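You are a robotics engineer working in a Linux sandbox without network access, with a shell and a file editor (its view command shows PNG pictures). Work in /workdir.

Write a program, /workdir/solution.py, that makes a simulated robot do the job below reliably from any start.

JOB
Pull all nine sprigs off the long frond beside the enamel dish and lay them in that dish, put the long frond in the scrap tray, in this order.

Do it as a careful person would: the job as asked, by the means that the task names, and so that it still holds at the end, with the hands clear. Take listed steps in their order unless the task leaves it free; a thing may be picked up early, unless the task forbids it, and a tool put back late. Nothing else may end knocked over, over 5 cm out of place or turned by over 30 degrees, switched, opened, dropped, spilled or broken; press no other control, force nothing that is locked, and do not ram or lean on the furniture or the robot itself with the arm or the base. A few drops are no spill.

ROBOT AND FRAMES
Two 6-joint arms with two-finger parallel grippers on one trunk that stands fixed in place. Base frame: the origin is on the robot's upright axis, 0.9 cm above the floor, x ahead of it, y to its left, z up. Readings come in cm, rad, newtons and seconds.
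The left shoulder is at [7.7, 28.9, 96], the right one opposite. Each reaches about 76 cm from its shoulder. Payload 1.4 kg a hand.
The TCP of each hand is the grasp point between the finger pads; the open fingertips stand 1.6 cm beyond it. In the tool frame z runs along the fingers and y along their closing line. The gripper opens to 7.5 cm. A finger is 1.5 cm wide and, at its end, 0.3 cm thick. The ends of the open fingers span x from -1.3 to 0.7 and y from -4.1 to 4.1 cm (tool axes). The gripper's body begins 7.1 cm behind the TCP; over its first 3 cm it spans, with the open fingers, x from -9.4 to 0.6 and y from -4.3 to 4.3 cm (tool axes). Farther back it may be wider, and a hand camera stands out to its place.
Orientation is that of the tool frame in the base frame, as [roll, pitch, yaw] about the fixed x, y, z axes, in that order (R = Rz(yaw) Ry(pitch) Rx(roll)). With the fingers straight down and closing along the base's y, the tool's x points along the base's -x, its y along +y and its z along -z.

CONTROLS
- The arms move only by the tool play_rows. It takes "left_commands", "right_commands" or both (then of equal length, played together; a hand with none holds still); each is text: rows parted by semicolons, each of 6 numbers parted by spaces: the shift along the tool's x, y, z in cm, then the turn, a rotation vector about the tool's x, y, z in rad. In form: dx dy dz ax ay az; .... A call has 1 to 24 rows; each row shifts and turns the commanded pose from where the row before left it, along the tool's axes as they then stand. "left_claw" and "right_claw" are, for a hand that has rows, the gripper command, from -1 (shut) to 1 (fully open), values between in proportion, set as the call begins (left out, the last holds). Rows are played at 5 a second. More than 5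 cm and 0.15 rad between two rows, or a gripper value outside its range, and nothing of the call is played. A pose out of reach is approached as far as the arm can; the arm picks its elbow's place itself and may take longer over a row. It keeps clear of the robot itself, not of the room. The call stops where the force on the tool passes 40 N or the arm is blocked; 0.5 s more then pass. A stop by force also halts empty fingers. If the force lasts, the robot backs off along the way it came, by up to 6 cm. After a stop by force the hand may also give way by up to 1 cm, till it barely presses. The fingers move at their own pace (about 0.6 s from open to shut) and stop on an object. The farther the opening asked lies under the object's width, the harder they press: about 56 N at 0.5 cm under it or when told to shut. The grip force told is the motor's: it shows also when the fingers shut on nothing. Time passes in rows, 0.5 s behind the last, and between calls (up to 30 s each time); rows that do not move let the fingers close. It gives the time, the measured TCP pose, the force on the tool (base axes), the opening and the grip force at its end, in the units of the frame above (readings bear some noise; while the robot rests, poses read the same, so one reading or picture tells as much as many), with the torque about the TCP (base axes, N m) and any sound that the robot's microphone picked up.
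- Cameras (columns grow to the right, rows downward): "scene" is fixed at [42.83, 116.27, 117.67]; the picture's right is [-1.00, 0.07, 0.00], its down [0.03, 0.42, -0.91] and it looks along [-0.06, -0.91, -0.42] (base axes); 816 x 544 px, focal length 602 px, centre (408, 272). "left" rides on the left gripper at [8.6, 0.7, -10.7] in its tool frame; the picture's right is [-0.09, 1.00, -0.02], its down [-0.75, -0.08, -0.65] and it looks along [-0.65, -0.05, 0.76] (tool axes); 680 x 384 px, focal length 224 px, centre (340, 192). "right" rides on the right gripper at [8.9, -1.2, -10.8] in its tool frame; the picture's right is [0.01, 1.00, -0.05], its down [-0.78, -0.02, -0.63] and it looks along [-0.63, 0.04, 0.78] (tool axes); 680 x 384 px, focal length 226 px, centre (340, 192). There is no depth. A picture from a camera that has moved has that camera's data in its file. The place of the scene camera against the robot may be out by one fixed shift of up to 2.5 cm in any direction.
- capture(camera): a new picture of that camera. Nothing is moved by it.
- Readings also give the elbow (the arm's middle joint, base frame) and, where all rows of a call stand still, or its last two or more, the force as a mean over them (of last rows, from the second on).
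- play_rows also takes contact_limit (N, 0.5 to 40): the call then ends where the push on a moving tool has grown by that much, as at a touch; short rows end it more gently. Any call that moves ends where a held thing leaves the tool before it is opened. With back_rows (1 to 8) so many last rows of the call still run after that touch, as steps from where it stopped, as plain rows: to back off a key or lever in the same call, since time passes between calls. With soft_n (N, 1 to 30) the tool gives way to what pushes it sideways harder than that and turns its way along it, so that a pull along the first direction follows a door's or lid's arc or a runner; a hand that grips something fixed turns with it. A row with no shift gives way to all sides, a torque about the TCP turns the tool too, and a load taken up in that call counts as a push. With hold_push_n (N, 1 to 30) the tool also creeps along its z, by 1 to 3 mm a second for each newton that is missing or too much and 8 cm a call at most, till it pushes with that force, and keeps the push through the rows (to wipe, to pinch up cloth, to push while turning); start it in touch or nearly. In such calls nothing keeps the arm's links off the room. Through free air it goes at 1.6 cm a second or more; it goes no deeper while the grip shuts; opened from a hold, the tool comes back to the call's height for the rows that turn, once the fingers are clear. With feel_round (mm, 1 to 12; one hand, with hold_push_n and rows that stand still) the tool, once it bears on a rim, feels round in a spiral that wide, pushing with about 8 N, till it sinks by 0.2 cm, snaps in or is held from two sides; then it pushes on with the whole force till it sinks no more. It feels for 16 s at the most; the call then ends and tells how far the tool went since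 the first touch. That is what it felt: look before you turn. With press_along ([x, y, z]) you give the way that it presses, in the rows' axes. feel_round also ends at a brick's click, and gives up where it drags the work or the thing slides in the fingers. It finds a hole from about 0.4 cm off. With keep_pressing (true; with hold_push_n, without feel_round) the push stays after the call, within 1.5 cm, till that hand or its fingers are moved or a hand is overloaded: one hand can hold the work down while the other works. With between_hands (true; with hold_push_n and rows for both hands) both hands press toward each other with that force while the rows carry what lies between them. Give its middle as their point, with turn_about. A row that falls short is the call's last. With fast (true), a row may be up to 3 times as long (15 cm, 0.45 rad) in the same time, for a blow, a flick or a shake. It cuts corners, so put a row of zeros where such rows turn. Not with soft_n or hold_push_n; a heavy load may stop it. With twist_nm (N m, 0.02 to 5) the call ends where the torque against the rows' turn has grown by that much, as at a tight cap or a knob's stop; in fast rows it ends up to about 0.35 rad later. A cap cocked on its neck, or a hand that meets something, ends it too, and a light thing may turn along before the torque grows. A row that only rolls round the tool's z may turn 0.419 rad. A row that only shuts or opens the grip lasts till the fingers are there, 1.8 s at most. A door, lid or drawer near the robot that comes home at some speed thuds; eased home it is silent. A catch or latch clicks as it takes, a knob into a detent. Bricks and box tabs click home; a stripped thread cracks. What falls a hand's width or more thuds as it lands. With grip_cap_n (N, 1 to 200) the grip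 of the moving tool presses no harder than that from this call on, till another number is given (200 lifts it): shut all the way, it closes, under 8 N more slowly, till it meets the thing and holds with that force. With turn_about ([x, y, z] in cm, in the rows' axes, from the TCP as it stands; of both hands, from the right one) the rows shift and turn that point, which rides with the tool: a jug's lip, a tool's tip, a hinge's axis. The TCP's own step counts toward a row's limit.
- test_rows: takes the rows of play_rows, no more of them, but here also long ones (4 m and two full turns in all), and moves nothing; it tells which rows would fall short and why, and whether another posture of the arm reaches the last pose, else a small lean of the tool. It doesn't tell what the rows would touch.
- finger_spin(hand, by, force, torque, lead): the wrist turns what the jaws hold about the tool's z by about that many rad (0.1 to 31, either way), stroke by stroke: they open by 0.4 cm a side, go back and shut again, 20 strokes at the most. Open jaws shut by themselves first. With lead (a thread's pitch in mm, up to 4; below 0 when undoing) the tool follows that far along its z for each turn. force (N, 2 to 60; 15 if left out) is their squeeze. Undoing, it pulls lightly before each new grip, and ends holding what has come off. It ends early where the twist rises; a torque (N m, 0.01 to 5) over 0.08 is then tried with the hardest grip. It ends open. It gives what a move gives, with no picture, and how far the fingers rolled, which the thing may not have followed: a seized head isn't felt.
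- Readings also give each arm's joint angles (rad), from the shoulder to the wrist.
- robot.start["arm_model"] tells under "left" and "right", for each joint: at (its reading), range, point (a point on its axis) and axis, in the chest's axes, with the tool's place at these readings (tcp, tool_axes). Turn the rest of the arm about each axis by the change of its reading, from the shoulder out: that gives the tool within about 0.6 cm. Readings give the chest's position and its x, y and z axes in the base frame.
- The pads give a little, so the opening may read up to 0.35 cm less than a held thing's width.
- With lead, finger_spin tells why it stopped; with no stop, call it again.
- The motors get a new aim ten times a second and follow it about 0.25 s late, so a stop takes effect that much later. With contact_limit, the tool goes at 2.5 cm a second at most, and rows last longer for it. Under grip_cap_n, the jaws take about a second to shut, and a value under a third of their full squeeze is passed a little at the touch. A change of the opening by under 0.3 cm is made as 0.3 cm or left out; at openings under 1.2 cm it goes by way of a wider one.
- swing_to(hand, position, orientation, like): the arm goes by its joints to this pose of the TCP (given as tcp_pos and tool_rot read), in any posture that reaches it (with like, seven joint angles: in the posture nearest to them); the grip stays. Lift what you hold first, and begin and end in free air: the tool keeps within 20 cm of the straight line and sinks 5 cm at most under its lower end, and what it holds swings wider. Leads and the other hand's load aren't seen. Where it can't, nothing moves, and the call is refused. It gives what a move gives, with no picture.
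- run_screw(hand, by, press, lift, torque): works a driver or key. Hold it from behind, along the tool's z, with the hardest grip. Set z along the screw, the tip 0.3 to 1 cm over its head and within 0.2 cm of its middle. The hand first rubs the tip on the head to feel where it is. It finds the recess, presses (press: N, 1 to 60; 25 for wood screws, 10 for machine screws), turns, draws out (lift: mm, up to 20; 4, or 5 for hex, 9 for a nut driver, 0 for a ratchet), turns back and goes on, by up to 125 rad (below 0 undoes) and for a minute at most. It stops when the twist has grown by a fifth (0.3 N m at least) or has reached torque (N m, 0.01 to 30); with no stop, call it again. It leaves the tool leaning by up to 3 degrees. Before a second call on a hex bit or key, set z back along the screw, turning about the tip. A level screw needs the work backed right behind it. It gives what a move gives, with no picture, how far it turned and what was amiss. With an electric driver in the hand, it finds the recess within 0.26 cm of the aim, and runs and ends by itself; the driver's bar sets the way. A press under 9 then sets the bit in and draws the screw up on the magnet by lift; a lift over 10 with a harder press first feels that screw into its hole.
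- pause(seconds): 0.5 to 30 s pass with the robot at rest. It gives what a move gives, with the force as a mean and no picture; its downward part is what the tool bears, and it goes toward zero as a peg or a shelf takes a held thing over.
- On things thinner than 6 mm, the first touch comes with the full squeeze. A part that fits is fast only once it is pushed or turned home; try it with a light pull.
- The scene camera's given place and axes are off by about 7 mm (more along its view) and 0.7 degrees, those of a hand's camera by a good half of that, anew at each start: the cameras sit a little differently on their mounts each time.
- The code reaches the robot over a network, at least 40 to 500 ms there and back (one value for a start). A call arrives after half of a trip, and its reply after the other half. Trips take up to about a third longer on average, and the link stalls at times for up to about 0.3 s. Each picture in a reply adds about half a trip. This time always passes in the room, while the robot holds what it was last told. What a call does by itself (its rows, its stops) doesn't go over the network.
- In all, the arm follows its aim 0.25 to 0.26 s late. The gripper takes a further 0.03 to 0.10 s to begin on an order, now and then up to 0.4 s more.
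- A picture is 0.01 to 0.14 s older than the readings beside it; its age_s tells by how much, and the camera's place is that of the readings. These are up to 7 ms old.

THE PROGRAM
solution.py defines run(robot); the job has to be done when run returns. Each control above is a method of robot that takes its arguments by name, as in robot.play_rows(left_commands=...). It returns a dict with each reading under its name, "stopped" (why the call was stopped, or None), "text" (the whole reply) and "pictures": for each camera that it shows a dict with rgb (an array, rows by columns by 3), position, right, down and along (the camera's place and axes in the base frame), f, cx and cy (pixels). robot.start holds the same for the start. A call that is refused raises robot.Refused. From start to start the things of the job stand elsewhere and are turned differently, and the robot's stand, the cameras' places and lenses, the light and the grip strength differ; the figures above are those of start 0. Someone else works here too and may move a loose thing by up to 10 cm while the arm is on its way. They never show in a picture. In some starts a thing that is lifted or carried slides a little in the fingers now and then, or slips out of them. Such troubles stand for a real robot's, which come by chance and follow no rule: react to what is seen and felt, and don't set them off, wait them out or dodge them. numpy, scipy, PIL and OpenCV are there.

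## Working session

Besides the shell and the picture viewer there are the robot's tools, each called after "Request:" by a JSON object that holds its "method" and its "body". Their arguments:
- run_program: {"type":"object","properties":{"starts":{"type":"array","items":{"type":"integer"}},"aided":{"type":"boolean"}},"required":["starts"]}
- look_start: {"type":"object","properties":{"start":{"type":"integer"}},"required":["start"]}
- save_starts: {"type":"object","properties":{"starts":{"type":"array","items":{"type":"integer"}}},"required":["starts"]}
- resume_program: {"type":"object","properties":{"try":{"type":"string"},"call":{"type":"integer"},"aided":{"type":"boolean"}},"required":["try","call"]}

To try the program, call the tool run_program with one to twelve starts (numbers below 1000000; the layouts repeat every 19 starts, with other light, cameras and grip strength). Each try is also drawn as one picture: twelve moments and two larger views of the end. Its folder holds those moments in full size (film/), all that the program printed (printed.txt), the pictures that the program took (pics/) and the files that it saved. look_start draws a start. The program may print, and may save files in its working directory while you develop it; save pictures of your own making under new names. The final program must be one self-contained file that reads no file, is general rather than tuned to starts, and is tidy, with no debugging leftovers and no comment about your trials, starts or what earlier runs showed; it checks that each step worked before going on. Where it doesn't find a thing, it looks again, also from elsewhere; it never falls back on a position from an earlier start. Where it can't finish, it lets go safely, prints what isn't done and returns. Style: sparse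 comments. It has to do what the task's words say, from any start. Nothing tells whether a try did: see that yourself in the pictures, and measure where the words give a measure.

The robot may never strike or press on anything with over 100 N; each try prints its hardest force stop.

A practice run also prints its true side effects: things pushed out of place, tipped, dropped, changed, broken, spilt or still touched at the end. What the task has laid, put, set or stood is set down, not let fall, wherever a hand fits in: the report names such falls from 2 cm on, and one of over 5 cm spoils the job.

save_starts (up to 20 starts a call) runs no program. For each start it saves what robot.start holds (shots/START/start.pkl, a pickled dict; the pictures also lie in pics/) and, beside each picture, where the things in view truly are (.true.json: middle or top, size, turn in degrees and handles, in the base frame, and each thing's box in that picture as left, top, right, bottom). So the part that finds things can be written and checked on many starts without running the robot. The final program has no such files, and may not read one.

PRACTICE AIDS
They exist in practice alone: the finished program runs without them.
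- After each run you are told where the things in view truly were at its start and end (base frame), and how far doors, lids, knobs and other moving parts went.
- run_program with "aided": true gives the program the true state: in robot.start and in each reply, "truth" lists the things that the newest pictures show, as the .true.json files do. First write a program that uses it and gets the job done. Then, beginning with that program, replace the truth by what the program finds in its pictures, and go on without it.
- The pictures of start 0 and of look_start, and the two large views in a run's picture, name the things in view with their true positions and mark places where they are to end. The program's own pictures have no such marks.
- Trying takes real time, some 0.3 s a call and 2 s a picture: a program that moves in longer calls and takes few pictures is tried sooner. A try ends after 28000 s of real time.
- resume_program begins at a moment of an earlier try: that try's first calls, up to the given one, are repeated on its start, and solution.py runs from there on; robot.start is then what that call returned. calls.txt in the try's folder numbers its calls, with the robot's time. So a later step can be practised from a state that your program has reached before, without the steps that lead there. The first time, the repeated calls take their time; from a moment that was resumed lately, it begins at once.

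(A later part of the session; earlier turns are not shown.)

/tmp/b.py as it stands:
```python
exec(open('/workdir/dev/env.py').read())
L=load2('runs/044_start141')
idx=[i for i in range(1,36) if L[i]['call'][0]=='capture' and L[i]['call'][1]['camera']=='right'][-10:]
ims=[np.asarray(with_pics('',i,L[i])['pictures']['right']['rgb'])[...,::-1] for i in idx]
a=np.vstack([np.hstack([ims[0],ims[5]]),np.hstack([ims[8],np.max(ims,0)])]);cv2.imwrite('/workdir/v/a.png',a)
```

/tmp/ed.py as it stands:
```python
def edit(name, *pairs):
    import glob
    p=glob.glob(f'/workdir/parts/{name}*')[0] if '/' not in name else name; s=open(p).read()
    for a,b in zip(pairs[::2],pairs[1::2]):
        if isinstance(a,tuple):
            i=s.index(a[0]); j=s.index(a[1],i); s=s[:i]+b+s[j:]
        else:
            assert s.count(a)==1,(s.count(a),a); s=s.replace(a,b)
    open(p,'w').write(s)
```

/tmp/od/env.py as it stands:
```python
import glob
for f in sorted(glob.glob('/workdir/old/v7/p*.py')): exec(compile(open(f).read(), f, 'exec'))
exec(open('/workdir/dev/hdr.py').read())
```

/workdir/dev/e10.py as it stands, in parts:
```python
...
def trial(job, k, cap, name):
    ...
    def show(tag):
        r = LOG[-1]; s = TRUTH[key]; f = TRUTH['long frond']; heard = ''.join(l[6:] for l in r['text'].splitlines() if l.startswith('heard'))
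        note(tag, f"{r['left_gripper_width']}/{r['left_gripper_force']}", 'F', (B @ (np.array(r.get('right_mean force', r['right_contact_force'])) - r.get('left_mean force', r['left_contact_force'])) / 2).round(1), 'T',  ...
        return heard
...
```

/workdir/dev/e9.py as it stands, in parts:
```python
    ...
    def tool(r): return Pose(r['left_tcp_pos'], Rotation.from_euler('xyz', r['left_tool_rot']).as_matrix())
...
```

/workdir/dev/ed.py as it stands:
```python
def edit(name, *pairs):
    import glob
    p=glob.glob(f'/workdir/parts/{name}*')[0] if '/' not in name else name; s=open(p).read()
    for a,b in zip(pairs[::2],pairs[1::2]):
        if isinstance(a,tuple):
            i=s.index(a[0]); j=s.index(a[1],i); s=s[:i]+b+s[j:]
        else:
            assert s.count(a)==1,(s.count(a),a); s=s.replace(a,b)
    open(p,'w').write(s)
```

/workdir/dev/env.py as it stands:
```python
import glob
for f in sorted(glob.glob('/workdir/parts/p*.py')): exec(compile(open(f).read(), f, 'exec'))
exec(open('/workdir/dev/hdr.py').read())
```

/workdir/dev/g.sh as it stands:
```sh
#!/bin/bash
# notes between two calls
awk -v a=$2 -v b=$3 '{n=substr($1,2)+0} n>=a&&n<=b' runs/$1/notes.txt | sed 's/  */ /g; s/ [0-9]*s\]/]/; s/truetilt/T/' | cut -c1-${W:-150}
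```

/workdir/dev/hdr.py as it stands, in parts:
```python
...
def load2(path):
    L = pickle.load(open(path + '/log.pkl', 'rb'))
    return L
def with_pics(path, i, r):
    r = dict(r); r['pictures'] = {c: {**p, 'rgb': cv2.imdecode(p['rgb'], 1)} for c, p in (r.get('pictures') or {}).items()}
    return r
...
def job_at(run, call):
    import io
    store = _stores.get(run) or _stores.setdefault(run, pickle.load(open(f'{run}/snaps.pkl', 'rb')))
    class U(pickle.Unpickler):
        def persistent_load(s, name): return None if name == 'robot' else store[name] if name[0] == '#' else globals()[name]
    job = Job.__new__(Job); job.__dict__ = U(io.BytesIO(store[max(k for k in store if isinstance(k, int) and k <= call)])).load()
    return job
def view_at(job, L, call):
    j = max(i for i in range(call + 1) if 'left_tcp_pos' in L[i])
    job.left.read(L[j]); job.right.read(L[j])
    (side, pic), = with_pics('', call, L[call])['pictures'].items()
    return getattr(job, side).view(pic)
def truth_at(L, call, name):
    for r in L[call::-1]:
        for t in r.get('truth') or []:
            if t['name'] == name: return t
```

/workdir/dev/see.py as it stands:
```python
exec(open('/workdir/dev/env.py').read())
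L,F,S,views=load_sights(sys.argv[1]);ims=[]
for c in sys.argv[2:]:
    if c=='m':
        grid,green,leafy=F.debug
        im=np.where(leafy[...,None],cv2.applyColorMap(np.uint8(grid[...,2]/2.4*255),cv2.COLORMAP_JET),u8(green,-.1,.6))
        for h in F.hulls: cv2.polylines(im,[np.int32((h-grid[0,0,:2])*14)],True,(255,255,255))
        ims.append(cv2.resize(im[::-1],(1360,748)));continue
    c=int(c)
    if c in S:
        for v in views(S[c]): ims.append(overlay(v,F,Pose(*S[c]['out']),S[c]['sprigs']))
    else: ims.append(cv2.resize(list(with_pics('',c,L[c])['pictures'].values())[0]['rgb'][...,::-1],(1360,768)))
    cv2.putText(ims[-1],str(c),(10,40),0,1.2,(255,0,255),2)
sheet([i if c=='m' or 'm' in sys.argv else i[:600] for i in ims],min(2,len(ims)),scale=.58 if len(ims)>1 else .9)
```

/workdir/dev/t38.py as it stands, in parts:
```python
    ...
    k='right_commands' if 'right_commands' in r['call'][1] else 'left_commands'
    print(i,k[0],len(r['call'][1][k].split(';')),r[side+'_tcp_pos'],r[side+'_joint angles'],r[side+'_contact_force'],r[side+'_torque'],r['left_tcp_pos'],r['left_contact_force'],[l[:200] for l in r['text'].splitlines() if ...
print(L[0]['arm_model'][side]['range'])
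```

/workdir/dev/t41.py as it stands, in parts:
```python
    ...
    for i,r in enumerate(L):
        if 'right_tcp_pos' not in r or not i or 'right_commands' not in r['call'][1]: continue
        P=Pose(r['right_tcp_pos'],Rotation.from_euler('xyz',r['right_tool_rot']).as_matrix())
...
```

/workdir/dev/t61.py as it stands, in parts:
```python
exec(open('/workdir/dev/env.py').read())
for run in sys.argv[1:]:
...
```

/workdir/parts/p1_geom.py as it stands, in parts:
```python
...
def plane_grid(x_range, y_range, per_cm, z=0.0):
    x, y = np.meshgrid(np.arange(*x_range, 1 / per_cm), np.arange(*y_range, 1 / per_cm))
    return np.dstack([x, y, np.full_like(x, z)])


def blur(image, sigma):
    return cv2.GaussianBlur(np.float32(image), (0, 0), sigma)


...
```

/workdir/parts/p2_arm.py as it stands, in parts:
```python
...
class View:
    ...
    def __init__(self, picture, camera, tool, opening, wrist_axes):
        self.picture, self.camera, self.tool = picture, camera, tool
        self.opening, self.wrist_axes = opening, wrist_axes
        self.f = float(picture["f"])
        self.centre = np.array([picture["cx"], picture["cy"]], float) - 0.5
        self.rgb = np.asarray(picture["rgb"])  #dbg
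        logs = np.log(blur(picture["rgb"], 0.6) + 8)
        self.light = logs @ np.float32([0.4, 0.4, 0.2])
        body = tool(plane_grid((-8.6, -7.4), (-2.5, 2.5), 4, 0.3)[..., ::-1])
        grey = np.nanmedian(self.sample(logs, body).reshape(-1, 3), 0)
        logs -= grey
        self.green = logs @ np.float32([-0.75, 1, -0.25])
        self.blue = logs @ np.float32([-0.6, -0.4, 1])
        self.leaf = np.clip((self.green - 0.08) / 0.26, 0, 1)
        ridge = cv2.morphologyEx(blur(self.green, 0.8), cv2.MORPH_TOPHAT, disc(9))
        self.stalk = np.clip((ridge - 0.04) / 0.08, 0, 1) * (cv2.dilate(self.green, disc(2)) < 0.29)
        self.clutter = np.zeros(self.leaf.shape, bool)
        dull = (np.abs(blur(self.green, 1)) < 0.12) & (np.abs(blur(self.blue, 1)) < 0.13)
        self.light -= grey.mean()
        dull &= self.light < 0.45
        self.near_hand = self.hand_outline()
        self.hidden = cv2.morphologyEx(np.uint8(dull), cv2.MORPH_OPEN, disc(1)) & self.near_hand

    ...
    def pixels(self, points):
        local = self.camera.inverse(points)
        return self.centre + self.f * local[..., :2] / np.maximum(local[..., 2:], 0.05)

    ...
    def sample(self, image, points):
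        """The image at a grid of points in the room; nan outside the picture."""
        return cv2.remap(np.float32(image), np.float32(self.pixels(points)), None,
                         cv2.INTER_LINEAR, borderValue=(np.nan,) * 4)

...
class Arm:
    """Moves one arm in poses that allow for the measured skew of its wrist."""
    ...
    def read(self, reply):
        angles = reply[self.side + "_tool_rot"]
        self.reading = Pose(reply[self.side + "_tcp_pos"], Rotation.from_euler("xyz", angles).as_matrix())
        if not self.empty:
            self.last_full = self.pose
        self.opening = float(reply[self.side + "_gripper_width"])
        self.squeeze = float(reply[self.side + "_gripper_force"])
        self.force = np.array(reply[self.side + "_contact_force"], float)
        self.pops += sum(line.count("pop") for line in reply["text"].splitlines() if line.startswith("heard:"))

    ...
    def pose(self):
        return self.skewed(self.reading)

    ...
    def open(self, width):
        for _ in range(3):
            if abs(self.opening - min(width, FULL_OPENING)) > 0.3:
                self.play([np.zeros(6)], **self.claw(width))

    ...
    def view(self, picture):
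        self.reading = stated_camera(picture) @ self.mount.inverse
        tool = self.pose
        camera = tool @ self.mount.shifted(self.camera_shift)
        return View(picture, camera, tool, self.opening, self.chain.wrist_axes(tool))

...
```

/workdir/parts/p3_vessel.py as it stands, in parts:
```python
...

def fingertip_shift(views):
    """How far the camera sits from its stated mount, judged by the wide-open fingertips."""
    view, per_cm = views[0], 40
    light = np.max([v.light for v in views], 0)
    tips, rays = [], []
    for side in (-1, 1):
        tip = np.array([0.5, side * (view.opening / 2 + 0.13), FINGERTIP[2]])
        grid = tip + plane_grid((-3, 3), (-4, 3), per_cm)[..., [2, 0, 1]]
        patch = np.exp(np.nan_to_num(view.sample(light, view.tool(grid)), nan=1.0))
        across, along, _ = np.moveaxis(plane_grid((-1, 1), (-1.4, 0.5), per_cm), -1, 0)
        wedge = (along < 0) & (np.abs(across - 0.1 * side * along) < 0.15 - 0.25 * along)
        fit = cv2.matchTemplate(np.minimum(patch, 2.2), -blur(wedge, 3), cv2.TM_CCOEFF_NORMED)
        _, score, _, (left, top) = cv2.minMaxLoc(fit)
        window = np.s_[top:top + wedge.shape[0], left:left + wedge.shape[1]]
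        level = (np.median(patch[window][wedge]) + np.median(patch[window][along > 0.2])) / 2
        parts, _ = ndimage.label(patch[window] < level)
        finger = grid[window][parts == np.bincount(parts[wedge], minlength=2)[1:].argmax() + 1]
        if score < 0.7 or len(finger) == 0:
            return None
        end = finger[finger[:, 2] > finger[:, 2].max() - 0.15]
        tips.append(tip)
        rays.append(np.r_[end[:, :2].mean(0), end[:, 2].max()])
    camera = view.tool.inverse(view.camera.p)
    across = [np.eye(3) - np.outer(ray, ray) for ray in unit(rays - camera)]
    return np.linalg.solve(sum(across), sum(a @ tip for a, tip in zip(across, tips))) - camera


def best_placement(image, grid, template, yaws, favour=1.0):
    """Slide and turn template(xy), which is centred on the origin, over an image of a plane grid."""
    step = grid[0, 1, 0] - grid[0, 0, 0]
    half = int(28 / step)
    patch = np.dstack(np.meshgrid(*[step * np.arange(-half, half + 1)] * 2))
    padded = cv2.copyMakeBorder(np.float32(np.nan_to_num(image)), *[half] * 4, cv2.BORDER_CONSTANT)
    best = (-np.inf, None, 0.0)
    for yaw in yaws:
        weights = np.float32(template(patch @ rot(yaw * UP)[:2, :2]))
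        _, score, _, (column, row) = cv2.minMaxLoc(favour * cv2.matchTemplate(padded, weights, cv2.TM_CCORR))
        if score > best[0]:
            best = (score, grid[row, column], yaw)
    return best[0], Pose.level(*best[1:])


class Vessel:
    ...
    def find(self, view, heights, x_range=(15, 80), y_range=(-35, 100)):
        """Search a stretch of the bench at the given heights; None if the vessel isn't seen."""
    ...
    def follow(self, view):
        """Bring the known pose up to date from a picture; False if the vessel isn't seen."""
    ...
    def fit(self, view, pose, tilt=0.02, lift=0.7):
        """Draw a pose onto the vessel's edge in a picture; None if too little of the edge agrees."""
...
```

View /workdir/v/a.png

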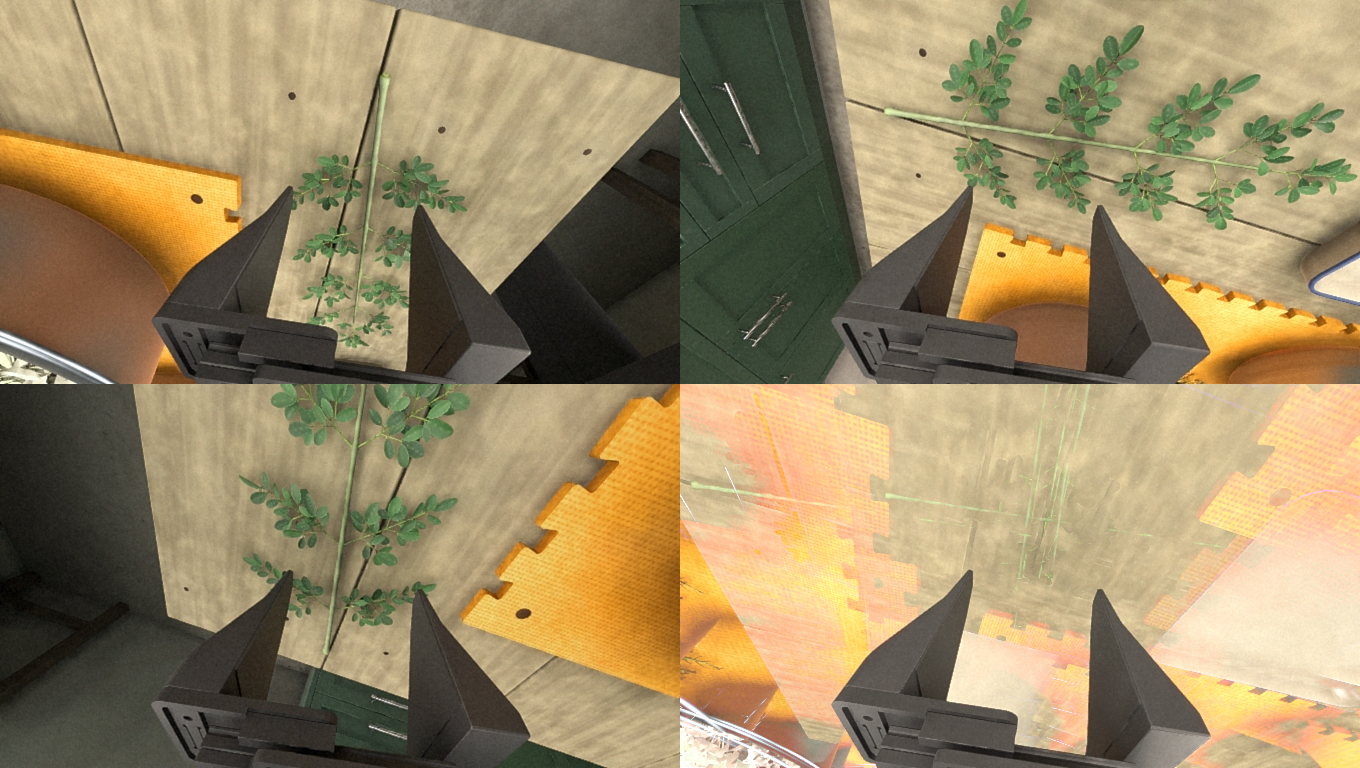

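```bash
cd /workdir && grep -h "camera shift" runs/0[2-4]*/notes.txt | sed 's/.*shift//' | sort -u | awk '{printf "%s;",$0}' | cut -c1-2500; echo; cat >> /tmp/b.py <<'E'
start=with_pics('',0,L[0]);arm=Arm(type('R',(),{'start':start}),'right')
views=[arm.view(with_pics('',i,L[i])['pictures']['right']) for i in idx]
import inspect
src=open('/workdir/parts/p3_vessel.py').read();src=src[src.index('def fingertip_shift'):src.index('def best_placement')].replace("        if score < 0.7","        print(score,len(finger));PP.append(patch)\n        if score < 0.0")
PP=[];exec(src);print(fingertip_shift(views),arm.mount.p,views[0].f,views[0].pixels(views[0].tool([[.5,-3.88,1.6],[.5,3.88,1.6]])))
cv2.imwrite('/workdir/v/a.png',np.hstack([u8(p,0,3) for p in PP]))
E
python3 /tmp/b.py
```

```text
 left [ 0.06  0.01 -0.11]; left [ 0.08 -0.07  0.08]; left [ 0.12 -0.25 -0.25]; left [ 0.3   0.25 -0.34]; left [ 0.34  0.35 -0.24]; left [ 0.35  0.35 -0.25]; left [ 0.39  0.11 -0.72]; left [ 0.44 -0.23 -0.49]; left [ 0.66 -0.02 -0.4 ]; left [ 0.74  0.42 -0.48]; left [-0.01 -0.22 -0.28]; left [-0.02  0.18 -0.18]; left [-0.08  0.33 -0.23]; left [-0.09 -0.61  0.11]; left [-0.17  0.16  0.85]; left [-0.17 -0.1   0.1 ]; left [-0.25 -0.08 -0.11]; left [-0.32  0.07 -0.08]; left [-0.32  0.43  0.37]; left [-0.36  0.18  0.25]; left [-0.36  0.34  0.22]; left [-0.47  0.1   0.33]; left [-0.48  0.1   0.33]; left [-0.5  -0.23  0.3 ]; left [-0.53  0.36 -0.03]; left [-0.55 -0.36 -0.01]; left [-0.62  0.02  0.41]; left [-0.66  0.49  0.16]; left [-0.67  0.27  0.7 ]; left [-0.69  0.14  0.72]; left [-0.69  0.14  0.73]; left [-0.77 -0.16  0.23]; left [0.01 0.23 0.39]; right [ 0.01  0.46 -0.3 ]; right [ 0.02 -0.23  0.24]; right [ 0.02 -0.42  0.54]; right [ 0.26  0.05 -0.28]; right [ 0.27  0.05 -0.23]; right [ 0.69  0.17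 -0.52]; right [ 0.72 -0.17 -0.49]; right [ 0.73 -0.18 -0.51]; right [-0.    0.26 -0.1 ]; right [-0.01 -0.17 -0.03]; right [-0.05  0.44 -0.3 ]; right [-0.07 -0.3  -0.23]; right [-0.07 -0.3  -0.24]; right [-0.1  -0.14  0.17]; right [-0.11  0.33 -0.12]; right [-0.14 -0.18 -0.02]; right [-0.14 -0.36 -0.27]; right [-0.19  0.28  0.14]; right [-0.2  -0.09  0.62]; right [-0.21 -0.08  0.62]; right [-0.21 -0.11  0.01]; right [-0.21 -0.26  0.12]; right [-0.22  0.41  0.28]; right [-0.27 -0.24  0.25]; right [-0.28 -0.24  0.26]; right [-0.4  -0.01  0.25]; right [-0.45 -0.11  0.22]; right [-0.46 -0.36  0.07]; right [-0.49  0.11  0.16]; right [-0.57 -0.08  0.17]; right [-0.66  0.02  0.34]; right [-0.85 -0.24  0.62]; right [0.16 0.09 0.3 ];

0.5194260478019714 3454
0.6200689673423767 2584
[-0.09  0.5   2.23] [  8.79  -1.19 -10.77] 247.6 [[298.41 185.92]
 [426.43 204.23]]
```

```bash
cd /workdir && cat >> /tmp/b.py <<'E'
for v in views:
    s=lambda p:np.exp(np.nanmedian(v.sample(v.light,v.tool(p))))
    print([round(float(s(np.array([[[.5,y*4.0,z] for z in zs]]))),2) for y in(-1,1) for zs in ((0,.3,.6),(2.2,2.5,2.8))], np.median(v.sample(v.rgb,v.tool(plane_grid((-8.6, -7.4), (-2.5, 2.5), 4, 0.3)[..., ::-1])).reshape(-1,3),0))
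cv2.imwrite('/workdir/v/a.png',np.hstack([u8(p,0,5) for p in PP]))
E
python3 /tmp/b.py | tail -10
```

```text
[2.78, 4.53, 5.43, 2.85] [nan nan nan]
[2.32, 3.24, 4.78, 3.96] [nan nan nan]
[1.93, 4.11, 3.99, 4.11] [nan nan nan]
[2.18, 4.54, 3.98, 4.18] [nan nan nan]
[1.63, 2.2, 3.54, 3.4] [nan nan nan]
[1.8, 3.08, 4.54, 4.03] [nan nan nan]
[1.59, 4.47, 4.51, 3.25] [nan nan nan]
[1.56, 2.92, 3.99, 3.72] [nan nan nan]
[1.63, 3.99, 4.72, 4.07] [nan nan nan]
[1.89, 4.74, 4.9, 4.82] [nan nan nan]
```

View /workdir/v/a.png

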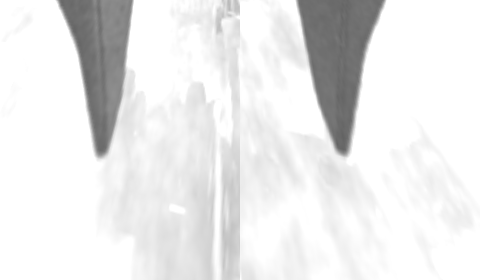

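```bash
cd /workdir && grep -A14 "^def job_at" dev/hdr.py | cut -c1-220; cat > dev/t62.py <<'E'
exec(open('/workdir/dev/env.py').read())
for run in sys.argv[1:]:
    L=load2(run);start=with_pics('',0,L[0]);o=run[14:]
    for side in('left','right'):
        arm=Arm(type('R',(),{'start':start}),side);D=[];N=[]
        idx=[i for i in range(1,len(L)) if L[i]['call'][0]=='capture' and L[i]['call'][1]['camera']==side]
        for i in idx[::max(len(idx)//12,1)]:
            arm.opening=next(r[side+'_gripper_width'] for r in L[i::-1] if 't' in r and side+'_gripper_width' in r)
            v=arm.view(with_pics('',i,L[i])['pictures'][side]);logs=np.log(blur(v.rgb,.6)+8)
            b=v.sample(logs,v.tool(plane_grid((-8.6,-7.4),(-2.5,2.5),4,.3)[...,::-1])).reshape(-1,3)
            g=plane_grid((-5.5,-3),(.7,1.5),5,.6)[...,::-1]+[0,v.opening/2,0]
            f=v.sample(logs,v.tool(np.vstack([g,g*[1,-1,1]]))).reshape(-1,3)
            d=np.nanmedian(f,0)-np.nanmedian(b,0);D.append([d.mean(),d@[-.75,1,-.25],d@[-.6,-.4,1],np.subtract(*np.nanpercentile(f[:,1],[75,25]))]);N.append(np.isfinite(b[:,0]).mean())
        D=np.array(D);o+=f" | vis{np.mean(N):.1f} L{D[:,0].mean():+.2f}±{D[:,0].std():.2f} g{D[:,1].mean():+.3f} b{D[:,2].mean():+.3f} iqr{D[:,3].max():.2f}"
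    print(o)
E
python3 dev/t62.py runs/044* runs/038* runs/033* runs/031*
```

```text
def job_at(run, call):
    import io
    store = _stores.get(run) or _stores.setdefault(run, pickle.load(open(f'{run}/snaps.pkl', 'rb')))
    class U(pickle.Unpickler):
        def persistent_load(s, name): return None if name == 'robot' else store[name] if name[0] == '#' else globals()[name]
    job = Job.__new__(Job); job.__dict__ = U(io.BytesIO(store[max(k for k in store if isinstance(k, int) and k <= call)])).load()
    return job
def view_at(job, L, call):
    j = max(i for i in range(call + 1) if 'left_tcp_pos' in L[i])
    job.left.read(L[j]); job.right.read(L[j])
    (side, pic), = with_pics('', call, L[call])['pictures'].items()
    return getattr(job, side).view(pic)
def truth_at(L, call, name):
    for r in L[call::-1]:
        for t in r.get('truth') or []:
134 | vis1.0 L+0.04±0.03 g+0.002 b-0.008 iqr0.10 | vis1.0 L+0.07±0.05 g-0.002 b-0.022 iqr0.14
140 | vis0.6 L-0.11±0.07 g+0.000 b-0.059 iqr0.12 | vis0.5 L+0.05±0.03 g+0.001 b-0.003 iqr0.09
141 | vis1.0 L+0.11±0.06 g-0.012 b-0.044 iqr0.13 | vis0.3 L+0.58±0.18 g+0.014 b+0.003 iqr0.09
142 | vis1.0 L+0.04±0.03 g+0.002 b-0.010 iqr0.09 | vis1.0 L+0.04±0.09 g-0.004 b-0.071 iqr0.06
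143 | vis1.0 L+0.04±0.04 g-0.000 b-0.008 iqr0.64 | vis0.7 L-0.02±0.10 g-0.003 b-0.032 iqr0.12
149 | vis1.0 L+0.11±0.07 g+0.003 b+0.000 iqr0.12 | vis1.0 L+0.04±0.09 g-0.005 b-0.034 iqr0.10
134 | vis1.0 L+0.04±0.04 g+0.001 b-0.009 iqr0.07 | vis1.0 L+0.06±0.03 g-0.005 b-0.023 iqr0.11
136 | vis0.3 L-0.11±0.22 g-0.003 b-0.063 iqr0.50 | vis1.0 L+0.02±0.03 g-0.009 b-0.011 iqr0.12
138 | vis1.0 L+0.05±0.03 g-0.001 b-0.024 iqr0.14 | vis1.0 L+0.06±0.04 g-0.006 b-0.035 iqr0.11
144 | vis0.9 L-0.08±0.11 g+0.003 b-0.047 iqr0.14 | vis1.0 L-0.08±0.12 g-0.002 b-0.072 iqr0.10
145 | vis1.0 L-0.10±0.15 g-0.003 b-0.059 iqr0.14 | vis1.0 L+0.04±0.05 g-0.000 b-0.009 iqr0.35
146 | vis1.0 L-0.04±0.07 g-0.002 b-0.061 iqr0.14 | vis1.0 L-0.01±0.02 g-0.003 b-0.014 iqr0.06
116 | vis1.0 L-0.09±0.08 g+0.001 b-0.033 iqr0.08 | vis1.0 L+0.10±0.05 g-0.003 b-0.020 iqr0.11
118 | vis0.7 L+0.00±0.04 g+0.001 b-0.004 iqr0.14 | vis1.0 L+0.05±0.10 g-0.000 b-0.014 iqr0.07
125 | vis1.0 L+0.02±0.04 g-0.004 b-0.011 iqr0.10 | vis1.0 L-0.15±0.10 g+0.004 b-0.127 iqr0.07
128 | vis1.0 L+0.01±0.07 g-0.005 b-0.050 iqr0.09 | vis0.8 L+0.07±0.08 g-0.006 b-0.010 iqr0.05
129 | vis1.0 L+0.04±0.02 g-0.001 b-0.002 iqr0.08 | vis0.9 L+0.07±0.05 g-0.001 b-0.010 iqr0.07
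132 | vis1.0 L+0.05±0.02 g+0.002 b-0.008 iqr0.09 | vis1.0 L+0.07±0.08 g-0.000 b-0.018 iqr0.07
101 | vis1.0 L+0.05±0.02 g-0.003 b-0.005 iqr0.17 | vis1.0 L+0.07±0.06 g-0.004 b-0.026 iqr0.12
109 | vis1.0 L+0.04±0.03 g+0.001 b-0.016 iqr0.12 | vis1.0 L+0.05±0.05 g-0.005 b-0.015 iqr0.07
110 | vis0.4 L-0.03±0.02 g-0.006 b-0.011 iqr0.10 | vis0.6 L+0.02±0.11 g-0.002 b-0.056 iqr0.09
112 | vis1.0 L-0.08±0.11 g+0.006 b-0.064 iqr0.11 | vis0.7 L+0.04±0.04 g-0.002 b-0.029 iqr0.09
114 | vis1.0 L-0.00±0.05 g+0.003 b-0.032 iqr0.12 | vis1.0 L+0.01±0.03 g-0.005 b-0.013 iqr0.15
99 | vis1.0 L+0.06±0.04 g+0.000 b-0.008 iqr0.21 | vis0.7 L-0.04±0.13 g+0.003 b-0.080 iqr0.06
```

```bash
cd /workdir && python3 - <<'E'
exec(open('/workdir/dev/ed.py').read())
edit('p2','''        body = tool(plane_grid((-8.6, -7.4), (-2.5, 2.5), 4, 0.3)[..., ::-1])
        grey = np.nanmedian(self.sample(logs, body).reshape(-1, 3), 0)
''','''        body = plane_grid((-8.6, -7.4), (-2.5, 2.5), 4, 0.3).reshape(-1, 3)
        finger = plane_grid((-5.5, -3), (0.7, 1.5), 5, 0.6).reshape(-1, 3) + [0, opening / 2, 0]
        gripper = np.vstack([body, finger, finger * [1, -1, 1]])[None, :, ::-1]
        grey = np.nanmedian(self.sample(logs, tool(gripper))[0], 0)
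''')
E
python3 /tmp/b.py | head -3; W=150 bash dev/g.sh 044_start143 210 240;  W=150 bash dev/g.sh 044_start143 400 460;  grep -m3 -e tray -e dish runs/044_start143/notes.txt; python3 dev/see.py runs/044_start143 221 227 410 412
```

```text
0.9554996490478516 1483
0.9756631851196289 1610
[-0.06  0.46  0.2 ] [  8.79  -1.19 -10.77] 247.6 [[298.41 185.92]
[212] == pluck
[214] sight 0.87 x [0.15 0.07 0.52] [-0.1 0.5 -0.3] ERR [-0.08 -1.51 -0.17] yaw -1.4 T 1 tilt [-0.8 -0.7]
[214] plan 2 2.59
[214] MEET left [2] cost 0.48 at [-9. 4.5 3.99] 102.01 tips [16.55 -3.41 -0.61] 113.92 [-0.24 0.15] w 4.98 6.71
[220] sight 0.95 x [-0.48 0.48 -0.33] [-0.5 1. 0.2] ERR [-0.12 -1.1 -0.29] yaw -0.6 T 1 tilt [-1.1 -0.2]
[220] line_up 3.6 [ 0.31 0.02 -0.89] [ 1. 0.1 -0.2]
[227] sight 0.93 x [-0.06 0.03 -0.03] [0.1 0. 0.2] ERR [-0.21 -1.12 -0.22] yaw -0.3 T 1 tilt [-1.7 -0. ]
[227] line_up 0.0 [ 0.14 0.36 -0.41] [-1.4 0.8 0.5]
[228] SHORT left [ 0.96 -1. 0.63] 0.27
[229] SHORT left [ 1.07 -1.07 0.69] 0.27
[230] SHORT left [ 1.1 -1.05 0.75] 0.27
[231] sight 0.93 x [ 0.03 0.09 -0.05] [-0.1 0.1 0.2] ERR [-0.24 -1.13 -0.28] yaw -0.8 T 2 tilt [-2.4 -0.1]
[231] line_up 0.0 [ 0.18 0.3 -0.48] [-2. 1. 1.1]
[232] SHORT left [ 1.33 -1.06 1.16] 0.28
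[233] SHORT left [ 1.53 -1.06 1.48] 0.29
[234] SHORT left [ 1.71 -1.05 1.68] 0.29
[235] sight 0.93 x [-0.11 0.14 -0.03] [ 0.1 -0.1 -0.1] ERR [-0.36 -1.31 -0.32] yaw -0.9 T 2 tilt [-2.7 0. ]
[235] line_up 0.0 [ 0.28 0.31 -0.52] [-3.2 1.5 0.9]
[236] SHORT left [ 2.17 -0.9 2.07] 0.3
[237] SETBACK the left hand met something
[239] == pluck
[400] width 0.59
[404] == scrap_stem
[410] vessel not seen Tray (np.int64(26), np.int64(51), np.float64(0.26))
[412] vessel not seen Tray (np.int64(138), np.int64(152), np.float64(0.22))
[412] SETBACK the scrap tray wasn't where it was expected
[412] == scrap_stem
[416] vessel not seen Tray (np.int64(25), np.int64(52), np.float64(0.24))
[418] vessel not seen Tray (np.int64(137), np.int64(153), np.float64(0.2))
[418] SETBACK the scrap tray wasn't where it was expected
[418] == scrap_stem
[422] vessel not seen Tray (np.int64(26), np.int64(52), np.float64(0.28))
[424] vessel not seen Tray (np.int64(136), np.int64(151), np.float64(0.18))
[424] SETBACK the scrap tray wasn't where it was expected
[424] == scrap_stem
[428] vessel not seen Tray (np.int64(22), np.int64(51), np.float64(0.22))
[430] SETBACK the scrap tray wasn't where it was expected
[430] == scrap_stem
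[434] vessel not seen Tray (np.int64(33), np.int64(47), np.float64(0.22))
[436] vessel not seen Tray (np.int64(139), np.int64(154), np.float64(0.24))
[436] SETBACK the scrap tray wasn't where it was expected
[436] == scrap_stem
[440] vessel not seen Tray (np.int64(139), np.int64(154), np.float64(0.24))
[442] vessel not seen Tray (np.int64(140), np.int64(154), np.float64(0.26))
[442] SETBACK the scrap tray wasn't where it was expected
[442] FAILED the scrap tray wasn't where it was expected
[450] SHORT left [0.59 0.01 1.37] 0.83
[451] SHORT left [0.79 0. 1.48] 0.83
[452] SHORT left [0.95 0.12 1.62] 0.83
[453] SHORT left [1.43 0.22 1.57] 0.83
[454] SHORT left [1.44 0.22 1.8 ] 0.83
[455] SHORT left [1.45 0.23 2.02] 0.83
[456] touched True 2.68
[459] cpu 66.6
[0 0s] == find_dish
[7 7s] dish ERR [0.03 0.17 0.07] yaw -0.7 truetilt 0
[7 7s] == find_trayTraceback (most recent call last):
  File "/workdir/dev/see.py", line 12, in <module>
    else: ims.append(cv2.resize(list(with_pics('',c,L[c])['pictures'].values())[0]['rgb'][...,::-1],(1360,768)))
                                ~~~~~~~~~~~~~~~~~~~~~~~~~~~~~~~~~~~~~~~~~~~~~~~^^^
IndexError: list index out of range
```

```bash
cd /workdir && head -14 runs/044_start143/notes.txt | cut -c1-160; grep -h "\] tray" runs/04[4]*/notes.txt runs/03[138]*/notes.txt | cut -c1-62 | paste - - - | head -20; cat > /tmp/c.py <<'E'
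exec(open('/workdir/dev/env.py').read())
run='runs/044_start143';L=load2(run)
for c in (410,412,418,440):
    job=job_at(run,c);v=view_at(job,L,c);T=job.tray
    s=T.fit(v,T.pose) or T.find(v,[T.pose.p[2]])
    print(c,T.pose.p,np.degrees(T.pose.yaw),s and (s.p,s.R[2],np.degrees(s.yaw)),job.bench,truth_at(L,c,'scrap tray'))
E
python3 /tmp/c.py | cut -c1-330; python3 dev/see.py runs/044_start143 220 227 410 412
```

```text
[0 0s] == find_dish
[7 7s]    camera shift left [-0.66  0.49  0.16]
[7 7s]    skew [-0.64  0.9   0.76] misses 0.51
[7 7s] dish ERR [0.03 0.17 0.07] yaw -0.7 truetilt 0
[7 7s] == find_tray
[11 14s] tray ERR [ 2.19 -4.53  2.97] yaw 0.5 truetilt 0
[11 14s] == learn_frond
[13 15s]    spot 0.8 [ 38.03 -27.43  76.17] 83.56
[15 19s]    spot 0.8 [ 37.8  -27.54  76.17] 83.56
[35 44s]    camera shift right [-0.57 -0.08  0.17]
[35 44s]    BA 876 653 [ 3.18  0.4  -3.11] 2.56
[35 44s]    plane [0.19 1.24] -0.48 202 0.2
[35 44s]    stem [-0.8  -0.75  0.3 ] 0.21 0.27
[35 44s]    learnt likeness [0.95 0.97 0.97 0.98 0.97 0.97 0.95 0.96 0.98 0.98]
[11 13s] tray ERR [ 0.51 -0.66 -0.12] yaw 2.8 truetilt 0	[419 622s] tray ERR [-0.52  0.31 -0.59] yaw 2.8 truetilt 0 ste	[432 639s] located ERR [ 0.02 -0.26  0.22] yaw 2.6 truetilt 0 
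[11 16s] tray ERR [0.12 0.62 0.22] yaw -0.5 truetilt 0	[402 696s] tray ERR [-0.08  0.84  0.32] yaw -0.1 truetilt 0 st	[416 718s] located ERR [0.12 1.42 0.03] yaw -1.2 truetilt 0 in
[11 14s] tray ERR [ 0.5  -0.   -0.09] yaw -2.1 truetilt 0	[11 12s] tray ERR [ 0.28 -0.27 -0.2 ] yaw -2.2 truetilt 0	[384 532s] tray ERR [ 0.53  0.27 -0.61] yaw -1.9 truetilt 0 st
[398 549s] located ERR [-0.11  0.26  0.18] yaw -3.7 truetilt 0	[11 14s] tray ERR [ 2.19 -4.53  2.97] yaw 0.5 truetilt 0	[11 15s] tray ERR [ 0.15  0.1  -0.04] yaw -2.0 truetilt 0
[378 630s] tray ERR [ 0.42  0.31 -0.38] yaw -1.9 truetilt 0 st	[391 650s] located ERR [-0.23  0.88  0.03] yaw -3.5 truetilt 0	[11 16s] tray ERR [-0.06  1.17 -0.13] yaw 0.5 truetilt 0
[389 662s] tray ERR [-0.21  1.27  0.35] yaw 1.1 truetilt 0 ste	[403 684s] located ERR [-0.49  2.04 -0.19] yaw -0.1 truetilt 0	[11 17s] tray ERR [ 0.41 -0.39 -0.05] yaw -4.0 truetilt 0
[11 16s] tray ERR [ 0.24 -0.06 -0.11] yaw -2.9 truetilt 0	[15 16s] tray ERR [ 1.36 -0.63  1.12] yaw 2.7 truetilt 0	[394 540s] tray ERR [-0.29  0.34 -0.08] yaw 2.4 truetilt 0 ste
[409 558s] located ERR [-0.32  0.34  0.13] yaw 2.0 truetilt 0 	[11 13s] tray ERR [-0.21  1.02  0.1 ] yaw 2.8 truetilt 0	[404 569s] tray ERR [-0.53  0.93  0.05] yaw 2.8 truetilt 0 ste
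[417 586s] located ERR [0.14 1.26 0.13] yaw 2.5 truetilt 0 in 	[13 14s] tray ERR [ 0.19  0.06 -0.28] yaw -1.5 truetilt 0	[482 649s] tray ERR [0.29 0.16 0.08] yaw -1.3 truetilt 0 stem 
[497 666s] located ERR [0.09 0.41 0.51] yaw -1.2 truetilt 0 in	[11 13s] tray ERR [ 0.25  0.74 -0.2 ] yaw 1.2 truetilt 0	[399 605s] tray ERR [-0.05  0.64  0.41] yaw 1.6 truetilt 0 ste
[413 624s] located ERR [-0.36  1.17 -0.03] yaw 0.7 truetilt 0 	[13 16s] tray ERR [ 0.09  0.1  -0.08] yaw -0.7 truetilt 0	[11 12s] tray ERR [ 0.84  0.77 -0.5 ] yaw -0.3 truetilt 0
[11 12s] tray ERR [ 0.41 -0.14 -0.04] yaw -3.3 truetilt 0	[498 644s] tray ERR [-0.1   1.19 -1.49] yaw -2.0 truetilt 0 st	[510 659s] located ERR [-0.75 -0.02  0.04] yaw -1.4 truetilt 0
[11 14s] tray ERR [ 0.42  0.18 -0.23] yaw -2.7 truetilt 0	[425 635s] tray ERR [ 0.38  0.12 -0.19] yaw -2.0 truetilt 0 st	[438 652s] located ERR [-0.17  0.77  0.12] yaw -2.7 truetilt 0
[23 24s] tray ERR [-1.8  -0.56  0.91] yaw 2.0 truetilt 0	[453 625s] tray ERR [-0.46  0.39 -0.15] yaw 2.7 truetilt 0 ste	[466 642s] located ERR [0.04 0.61 0.15] yaw 1.5 truetilt 0 in 
[11 13s] tray ERR [ 0.55 -0.63 -0.07] yaw 2.5 truetilt 0	[11 12s] tray ERR [-0.12  0.57 -0.19] yaw -2.5 truetilt 0	[379 546s] tray ERR [-0.22  0.99 -0.59] yaw -2.0 truetilt 0 st
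[392 562s] located ERR [-0.29  0.83 -0.02] yaw -2.4 truetilt 0	[11 12s] tray ERR [0.06 0.81 0.05] yaw 1.2 truetilt 0	[357 501s] tray ERR [-0.09  0.73  0.24] yaw 1.5 truetilt 0 ste
[370 516s] located ERR [0.36 1.17 0.04] yaw 0.4 truetilt 0 in 	[11 15s] tray ERR [ 0.23  0.65 -0.11] yaw 0.7 truetilt 0	[371 626s] tray ERR [-0.16  0.64  0.02] yaw 1.4 truetilt 0 ste
[385 646s] located ERR [ 0.33  0.75 -0.02] yaw 0.4 truetilt 0 	[11 14s] tray ERR [-0.13  0.42 -0.37] yaw 0.9 truetilt 0	[390 594s] tray ERR [-0.25  0.48 -0.11] yaw 1.3 truetilt 0 ste
[404 612s] located ERR [0.04 0.59 0.18] yaw 1.0 truetilt 0 in 	[11 12s] tray ERR [ 0.26  0.66 -0.01] yaw -4.2 truetilt 0	[434 560s] tray ERR [0.49 0.83 0.41] yaw -3.1 truetilt 0 stem 
[448 576s] located ERR [ 0.12  1.45 -0.01] yaw -5.2 truetilt 0		
410 [38.19 44.47 78.42] 95.48115259506555 None 75.61824525537062 {'name': 'scrap tray', 'top': [36.0, 49.0, 75.9], 'size': [36.6, 10.6], 'yaw': 95.0}
412 [38.19 44.47 78.42] 95.48115259506555 (array([36.3 , 49.45, 75.29]), array([0.01, 0.01, 1.  ]), np.float64(94.23528241043552)) 75.61824525537062 {'name': 'scrap tray', 'top': [36.0, 49.0, 75.9], 'size': [36.6, 10.6], 'yaw': 95.0}
418 [38.19 44.47 78.42] 95.48115259506555 (array([36.3 , 49.46, 75.28]), array([0.01, 0.01, 1.  ]), np.float64(94.22768323832965)) 75.61824525537062 {'name': 'scrap tray', 'top': [36.0, 49.0, 75.9], 'size': [36.6, 10.6], 'yaw': 95.0}
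440 [39.13 45.83 77.54] 94.58897299434912 None 75.61824525537062 {'name': 'scrap tray', 'top': [36.0, 49.0, 75.9], 'size': [36.6, 10.6], 'yaw': 95.0}
```

View /workdir/v/a.png

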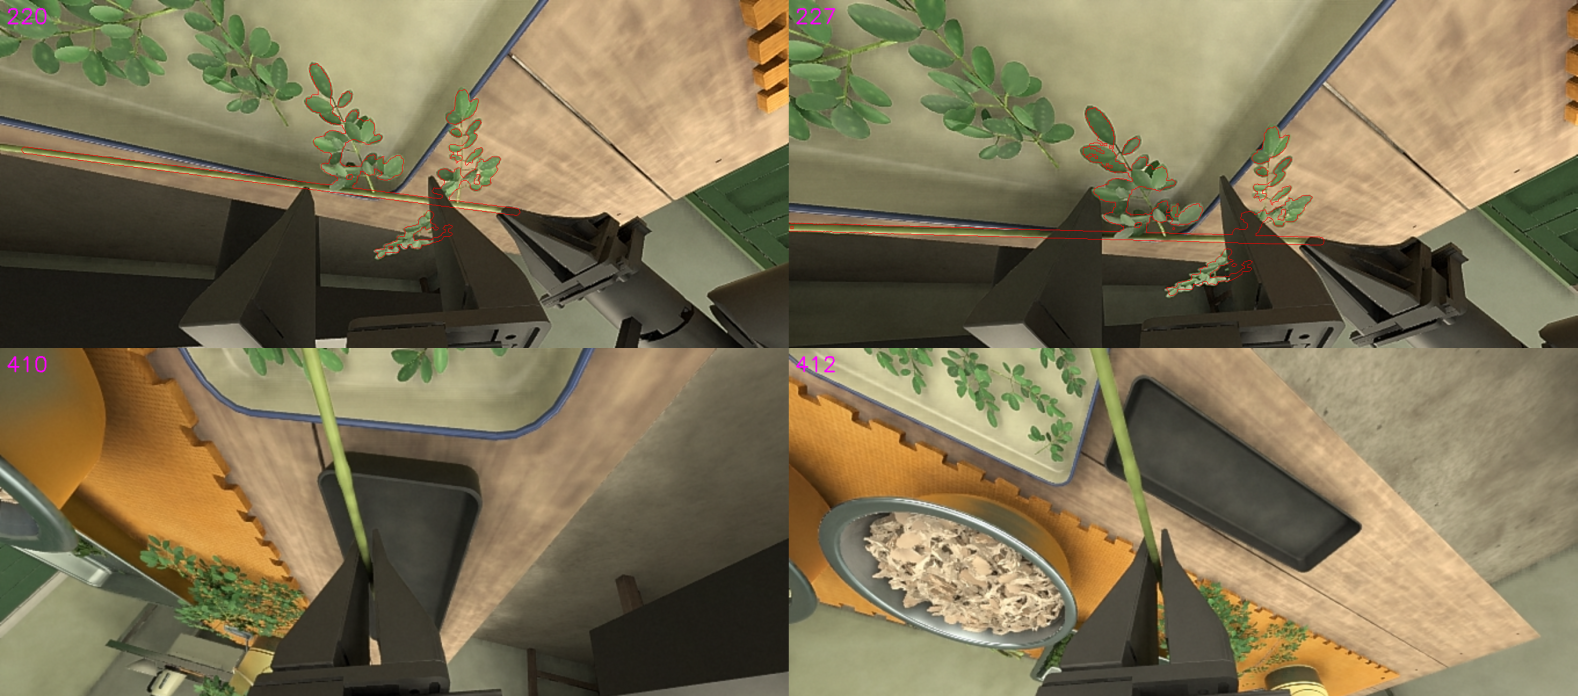

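```bash
cd /workdir && cat > /tmp/c.py <<'E'
exec(open('/workdir/dev/env.py').read())
run='runs/044_start143';L=load2(run)
for c in (219,222,224,226,230,234,236): print(c,*[L[c][k] for k in('left_tcp_pos','left_contact_force','left_torque','right_tcp_pos','right_contact_force')])
print(L[236]['text'][-900:])
job=job_at(run,9);T=job.tray;v=view_at(job,L,9);T.pose=T.find(v,[job.bench]);print(T.pose.p,T.pose.R[2],T.last[:3]);e1=T.last[3]
w=view_at(job,L,11);print(T.follow(w),T.pose.p,T.last[:3]);e2=T.last[3]
ims=[]
for u,e in((v,e1),(w,e2)):
    im=u.rgb[...,::-1].copy()
    for p in e: cv2.circle(im,tuple(np.int32(p.round())),1,(0,0,255))
    ims.append(im)
import glob
f=sorted(glob.glob(run+'/film/*'));print([x.split('/')[-1] for x in f])
cv2.imwrite('v/a.png',np.hstack(ims))
E
python3 /tmp/c.py
```

```text
219 [37.74, 3.45, 84.81] [1.9, -1.3, 0.0] [-0.02, 0.04, -0.03] [37.68, -12.27, 81.84] [0.5, 0.1, -0.5]
222 [37.5, 3.03, 84.22] [0.8, -0.4, -0.7] [0.0, 0.01, -0.02] [37.68, -12.27, 81.84] [0.9, -0.6, -0.6]
224 [37.73, 2.91, 80.5] [1.2, 0.0, 0.3] [0.03, 0.0, 0.04] [37.66, -12.35, 81.74] [-0.4, -1.2, 0.3]
226 [37.65, 2.9, 80.47] [1.4, -0.4, 0.6] [0.02, 0.0, 0.0] [37.66, -12.38, 81.7] [-1.3, 0.7, -0.2]
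230 [37.42, 2.92, 80.17] [1.5, -0.1, 0.1] [-0.04, 0.0, 0.0] [37.63, -12.44, 81.57] [0.2, -0.2, -1.3]
234 [37.36, 2.86, 80.01] [2.0, -0.5, 6.8] [0.15, 0.31, 0.0] [37.62, -12.47, 81.53] [-0.3, 0.6, -3.4]
236 [37.45, 2.88, 79.93] [3.5, 0.1, 8.1] [0.21, 0.37, -0.07] [37.61, -12.47, 81.53] [-0.3, -1.7, -3.6]
t: 361.5
left_tcp_pos: [37.45, 2.88, 79.93]
left_tool_rot: [2.88, 0.246, 0.623]
left_contact_force: [3.5, 0.1, 8.1]
left_torque: [0.21, 0.37, -0.07]
left_gripper_width: 6.77
left_gripper_force: 0.0
left_joint angles: [0.695, 0.534, 0.0, 1.909, 0.497, 1.272, -1.761]
left_elbow: [17.89, 20.1, 118.69]
right_tcp_pos: [37.61, -12.47, 81.53]
right_tool_rot: [3.138, -0.527, 1.768]
right_contact_force: [-0.3, -1.7, -3.6]
right_torque: [0.06, 0.01, 0.09]
right_gripper_width: 0.43
right_gripper_force: 57.9
right_joint angles: [0.162, 0.564, 0.0, 2.0, 0.595, 1.044, 1.532]
right_elbow: [21.9, -27.38, 118.31]
left joints allow a turn about the tool's z of: [0.175, -4.014]
chest position: [0.01, 0.01, 96.0]
chest axes: [[1.0, 0.0, 0.0], [0.0, 1.0, 0.0], [0.0, 0.0, 1.0]]
[35.29 47.7  78.02] [0.13 0.15 0.98] (np.int64(108), np.int64(126), np.float64(0.37))
True [38.19 44.47 78.42] (np.int64(117), np.int64(133), np.float64(0.35))
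['00_0s.png', '01_26s.png', '02_71s.png', '03_93s.png', '04_131s.png', '05_169s.png', '06_237s.png', '07_295s.png', '08_415s.png', '09_516s.png', '10_673s.png', '11_712s.png']
```

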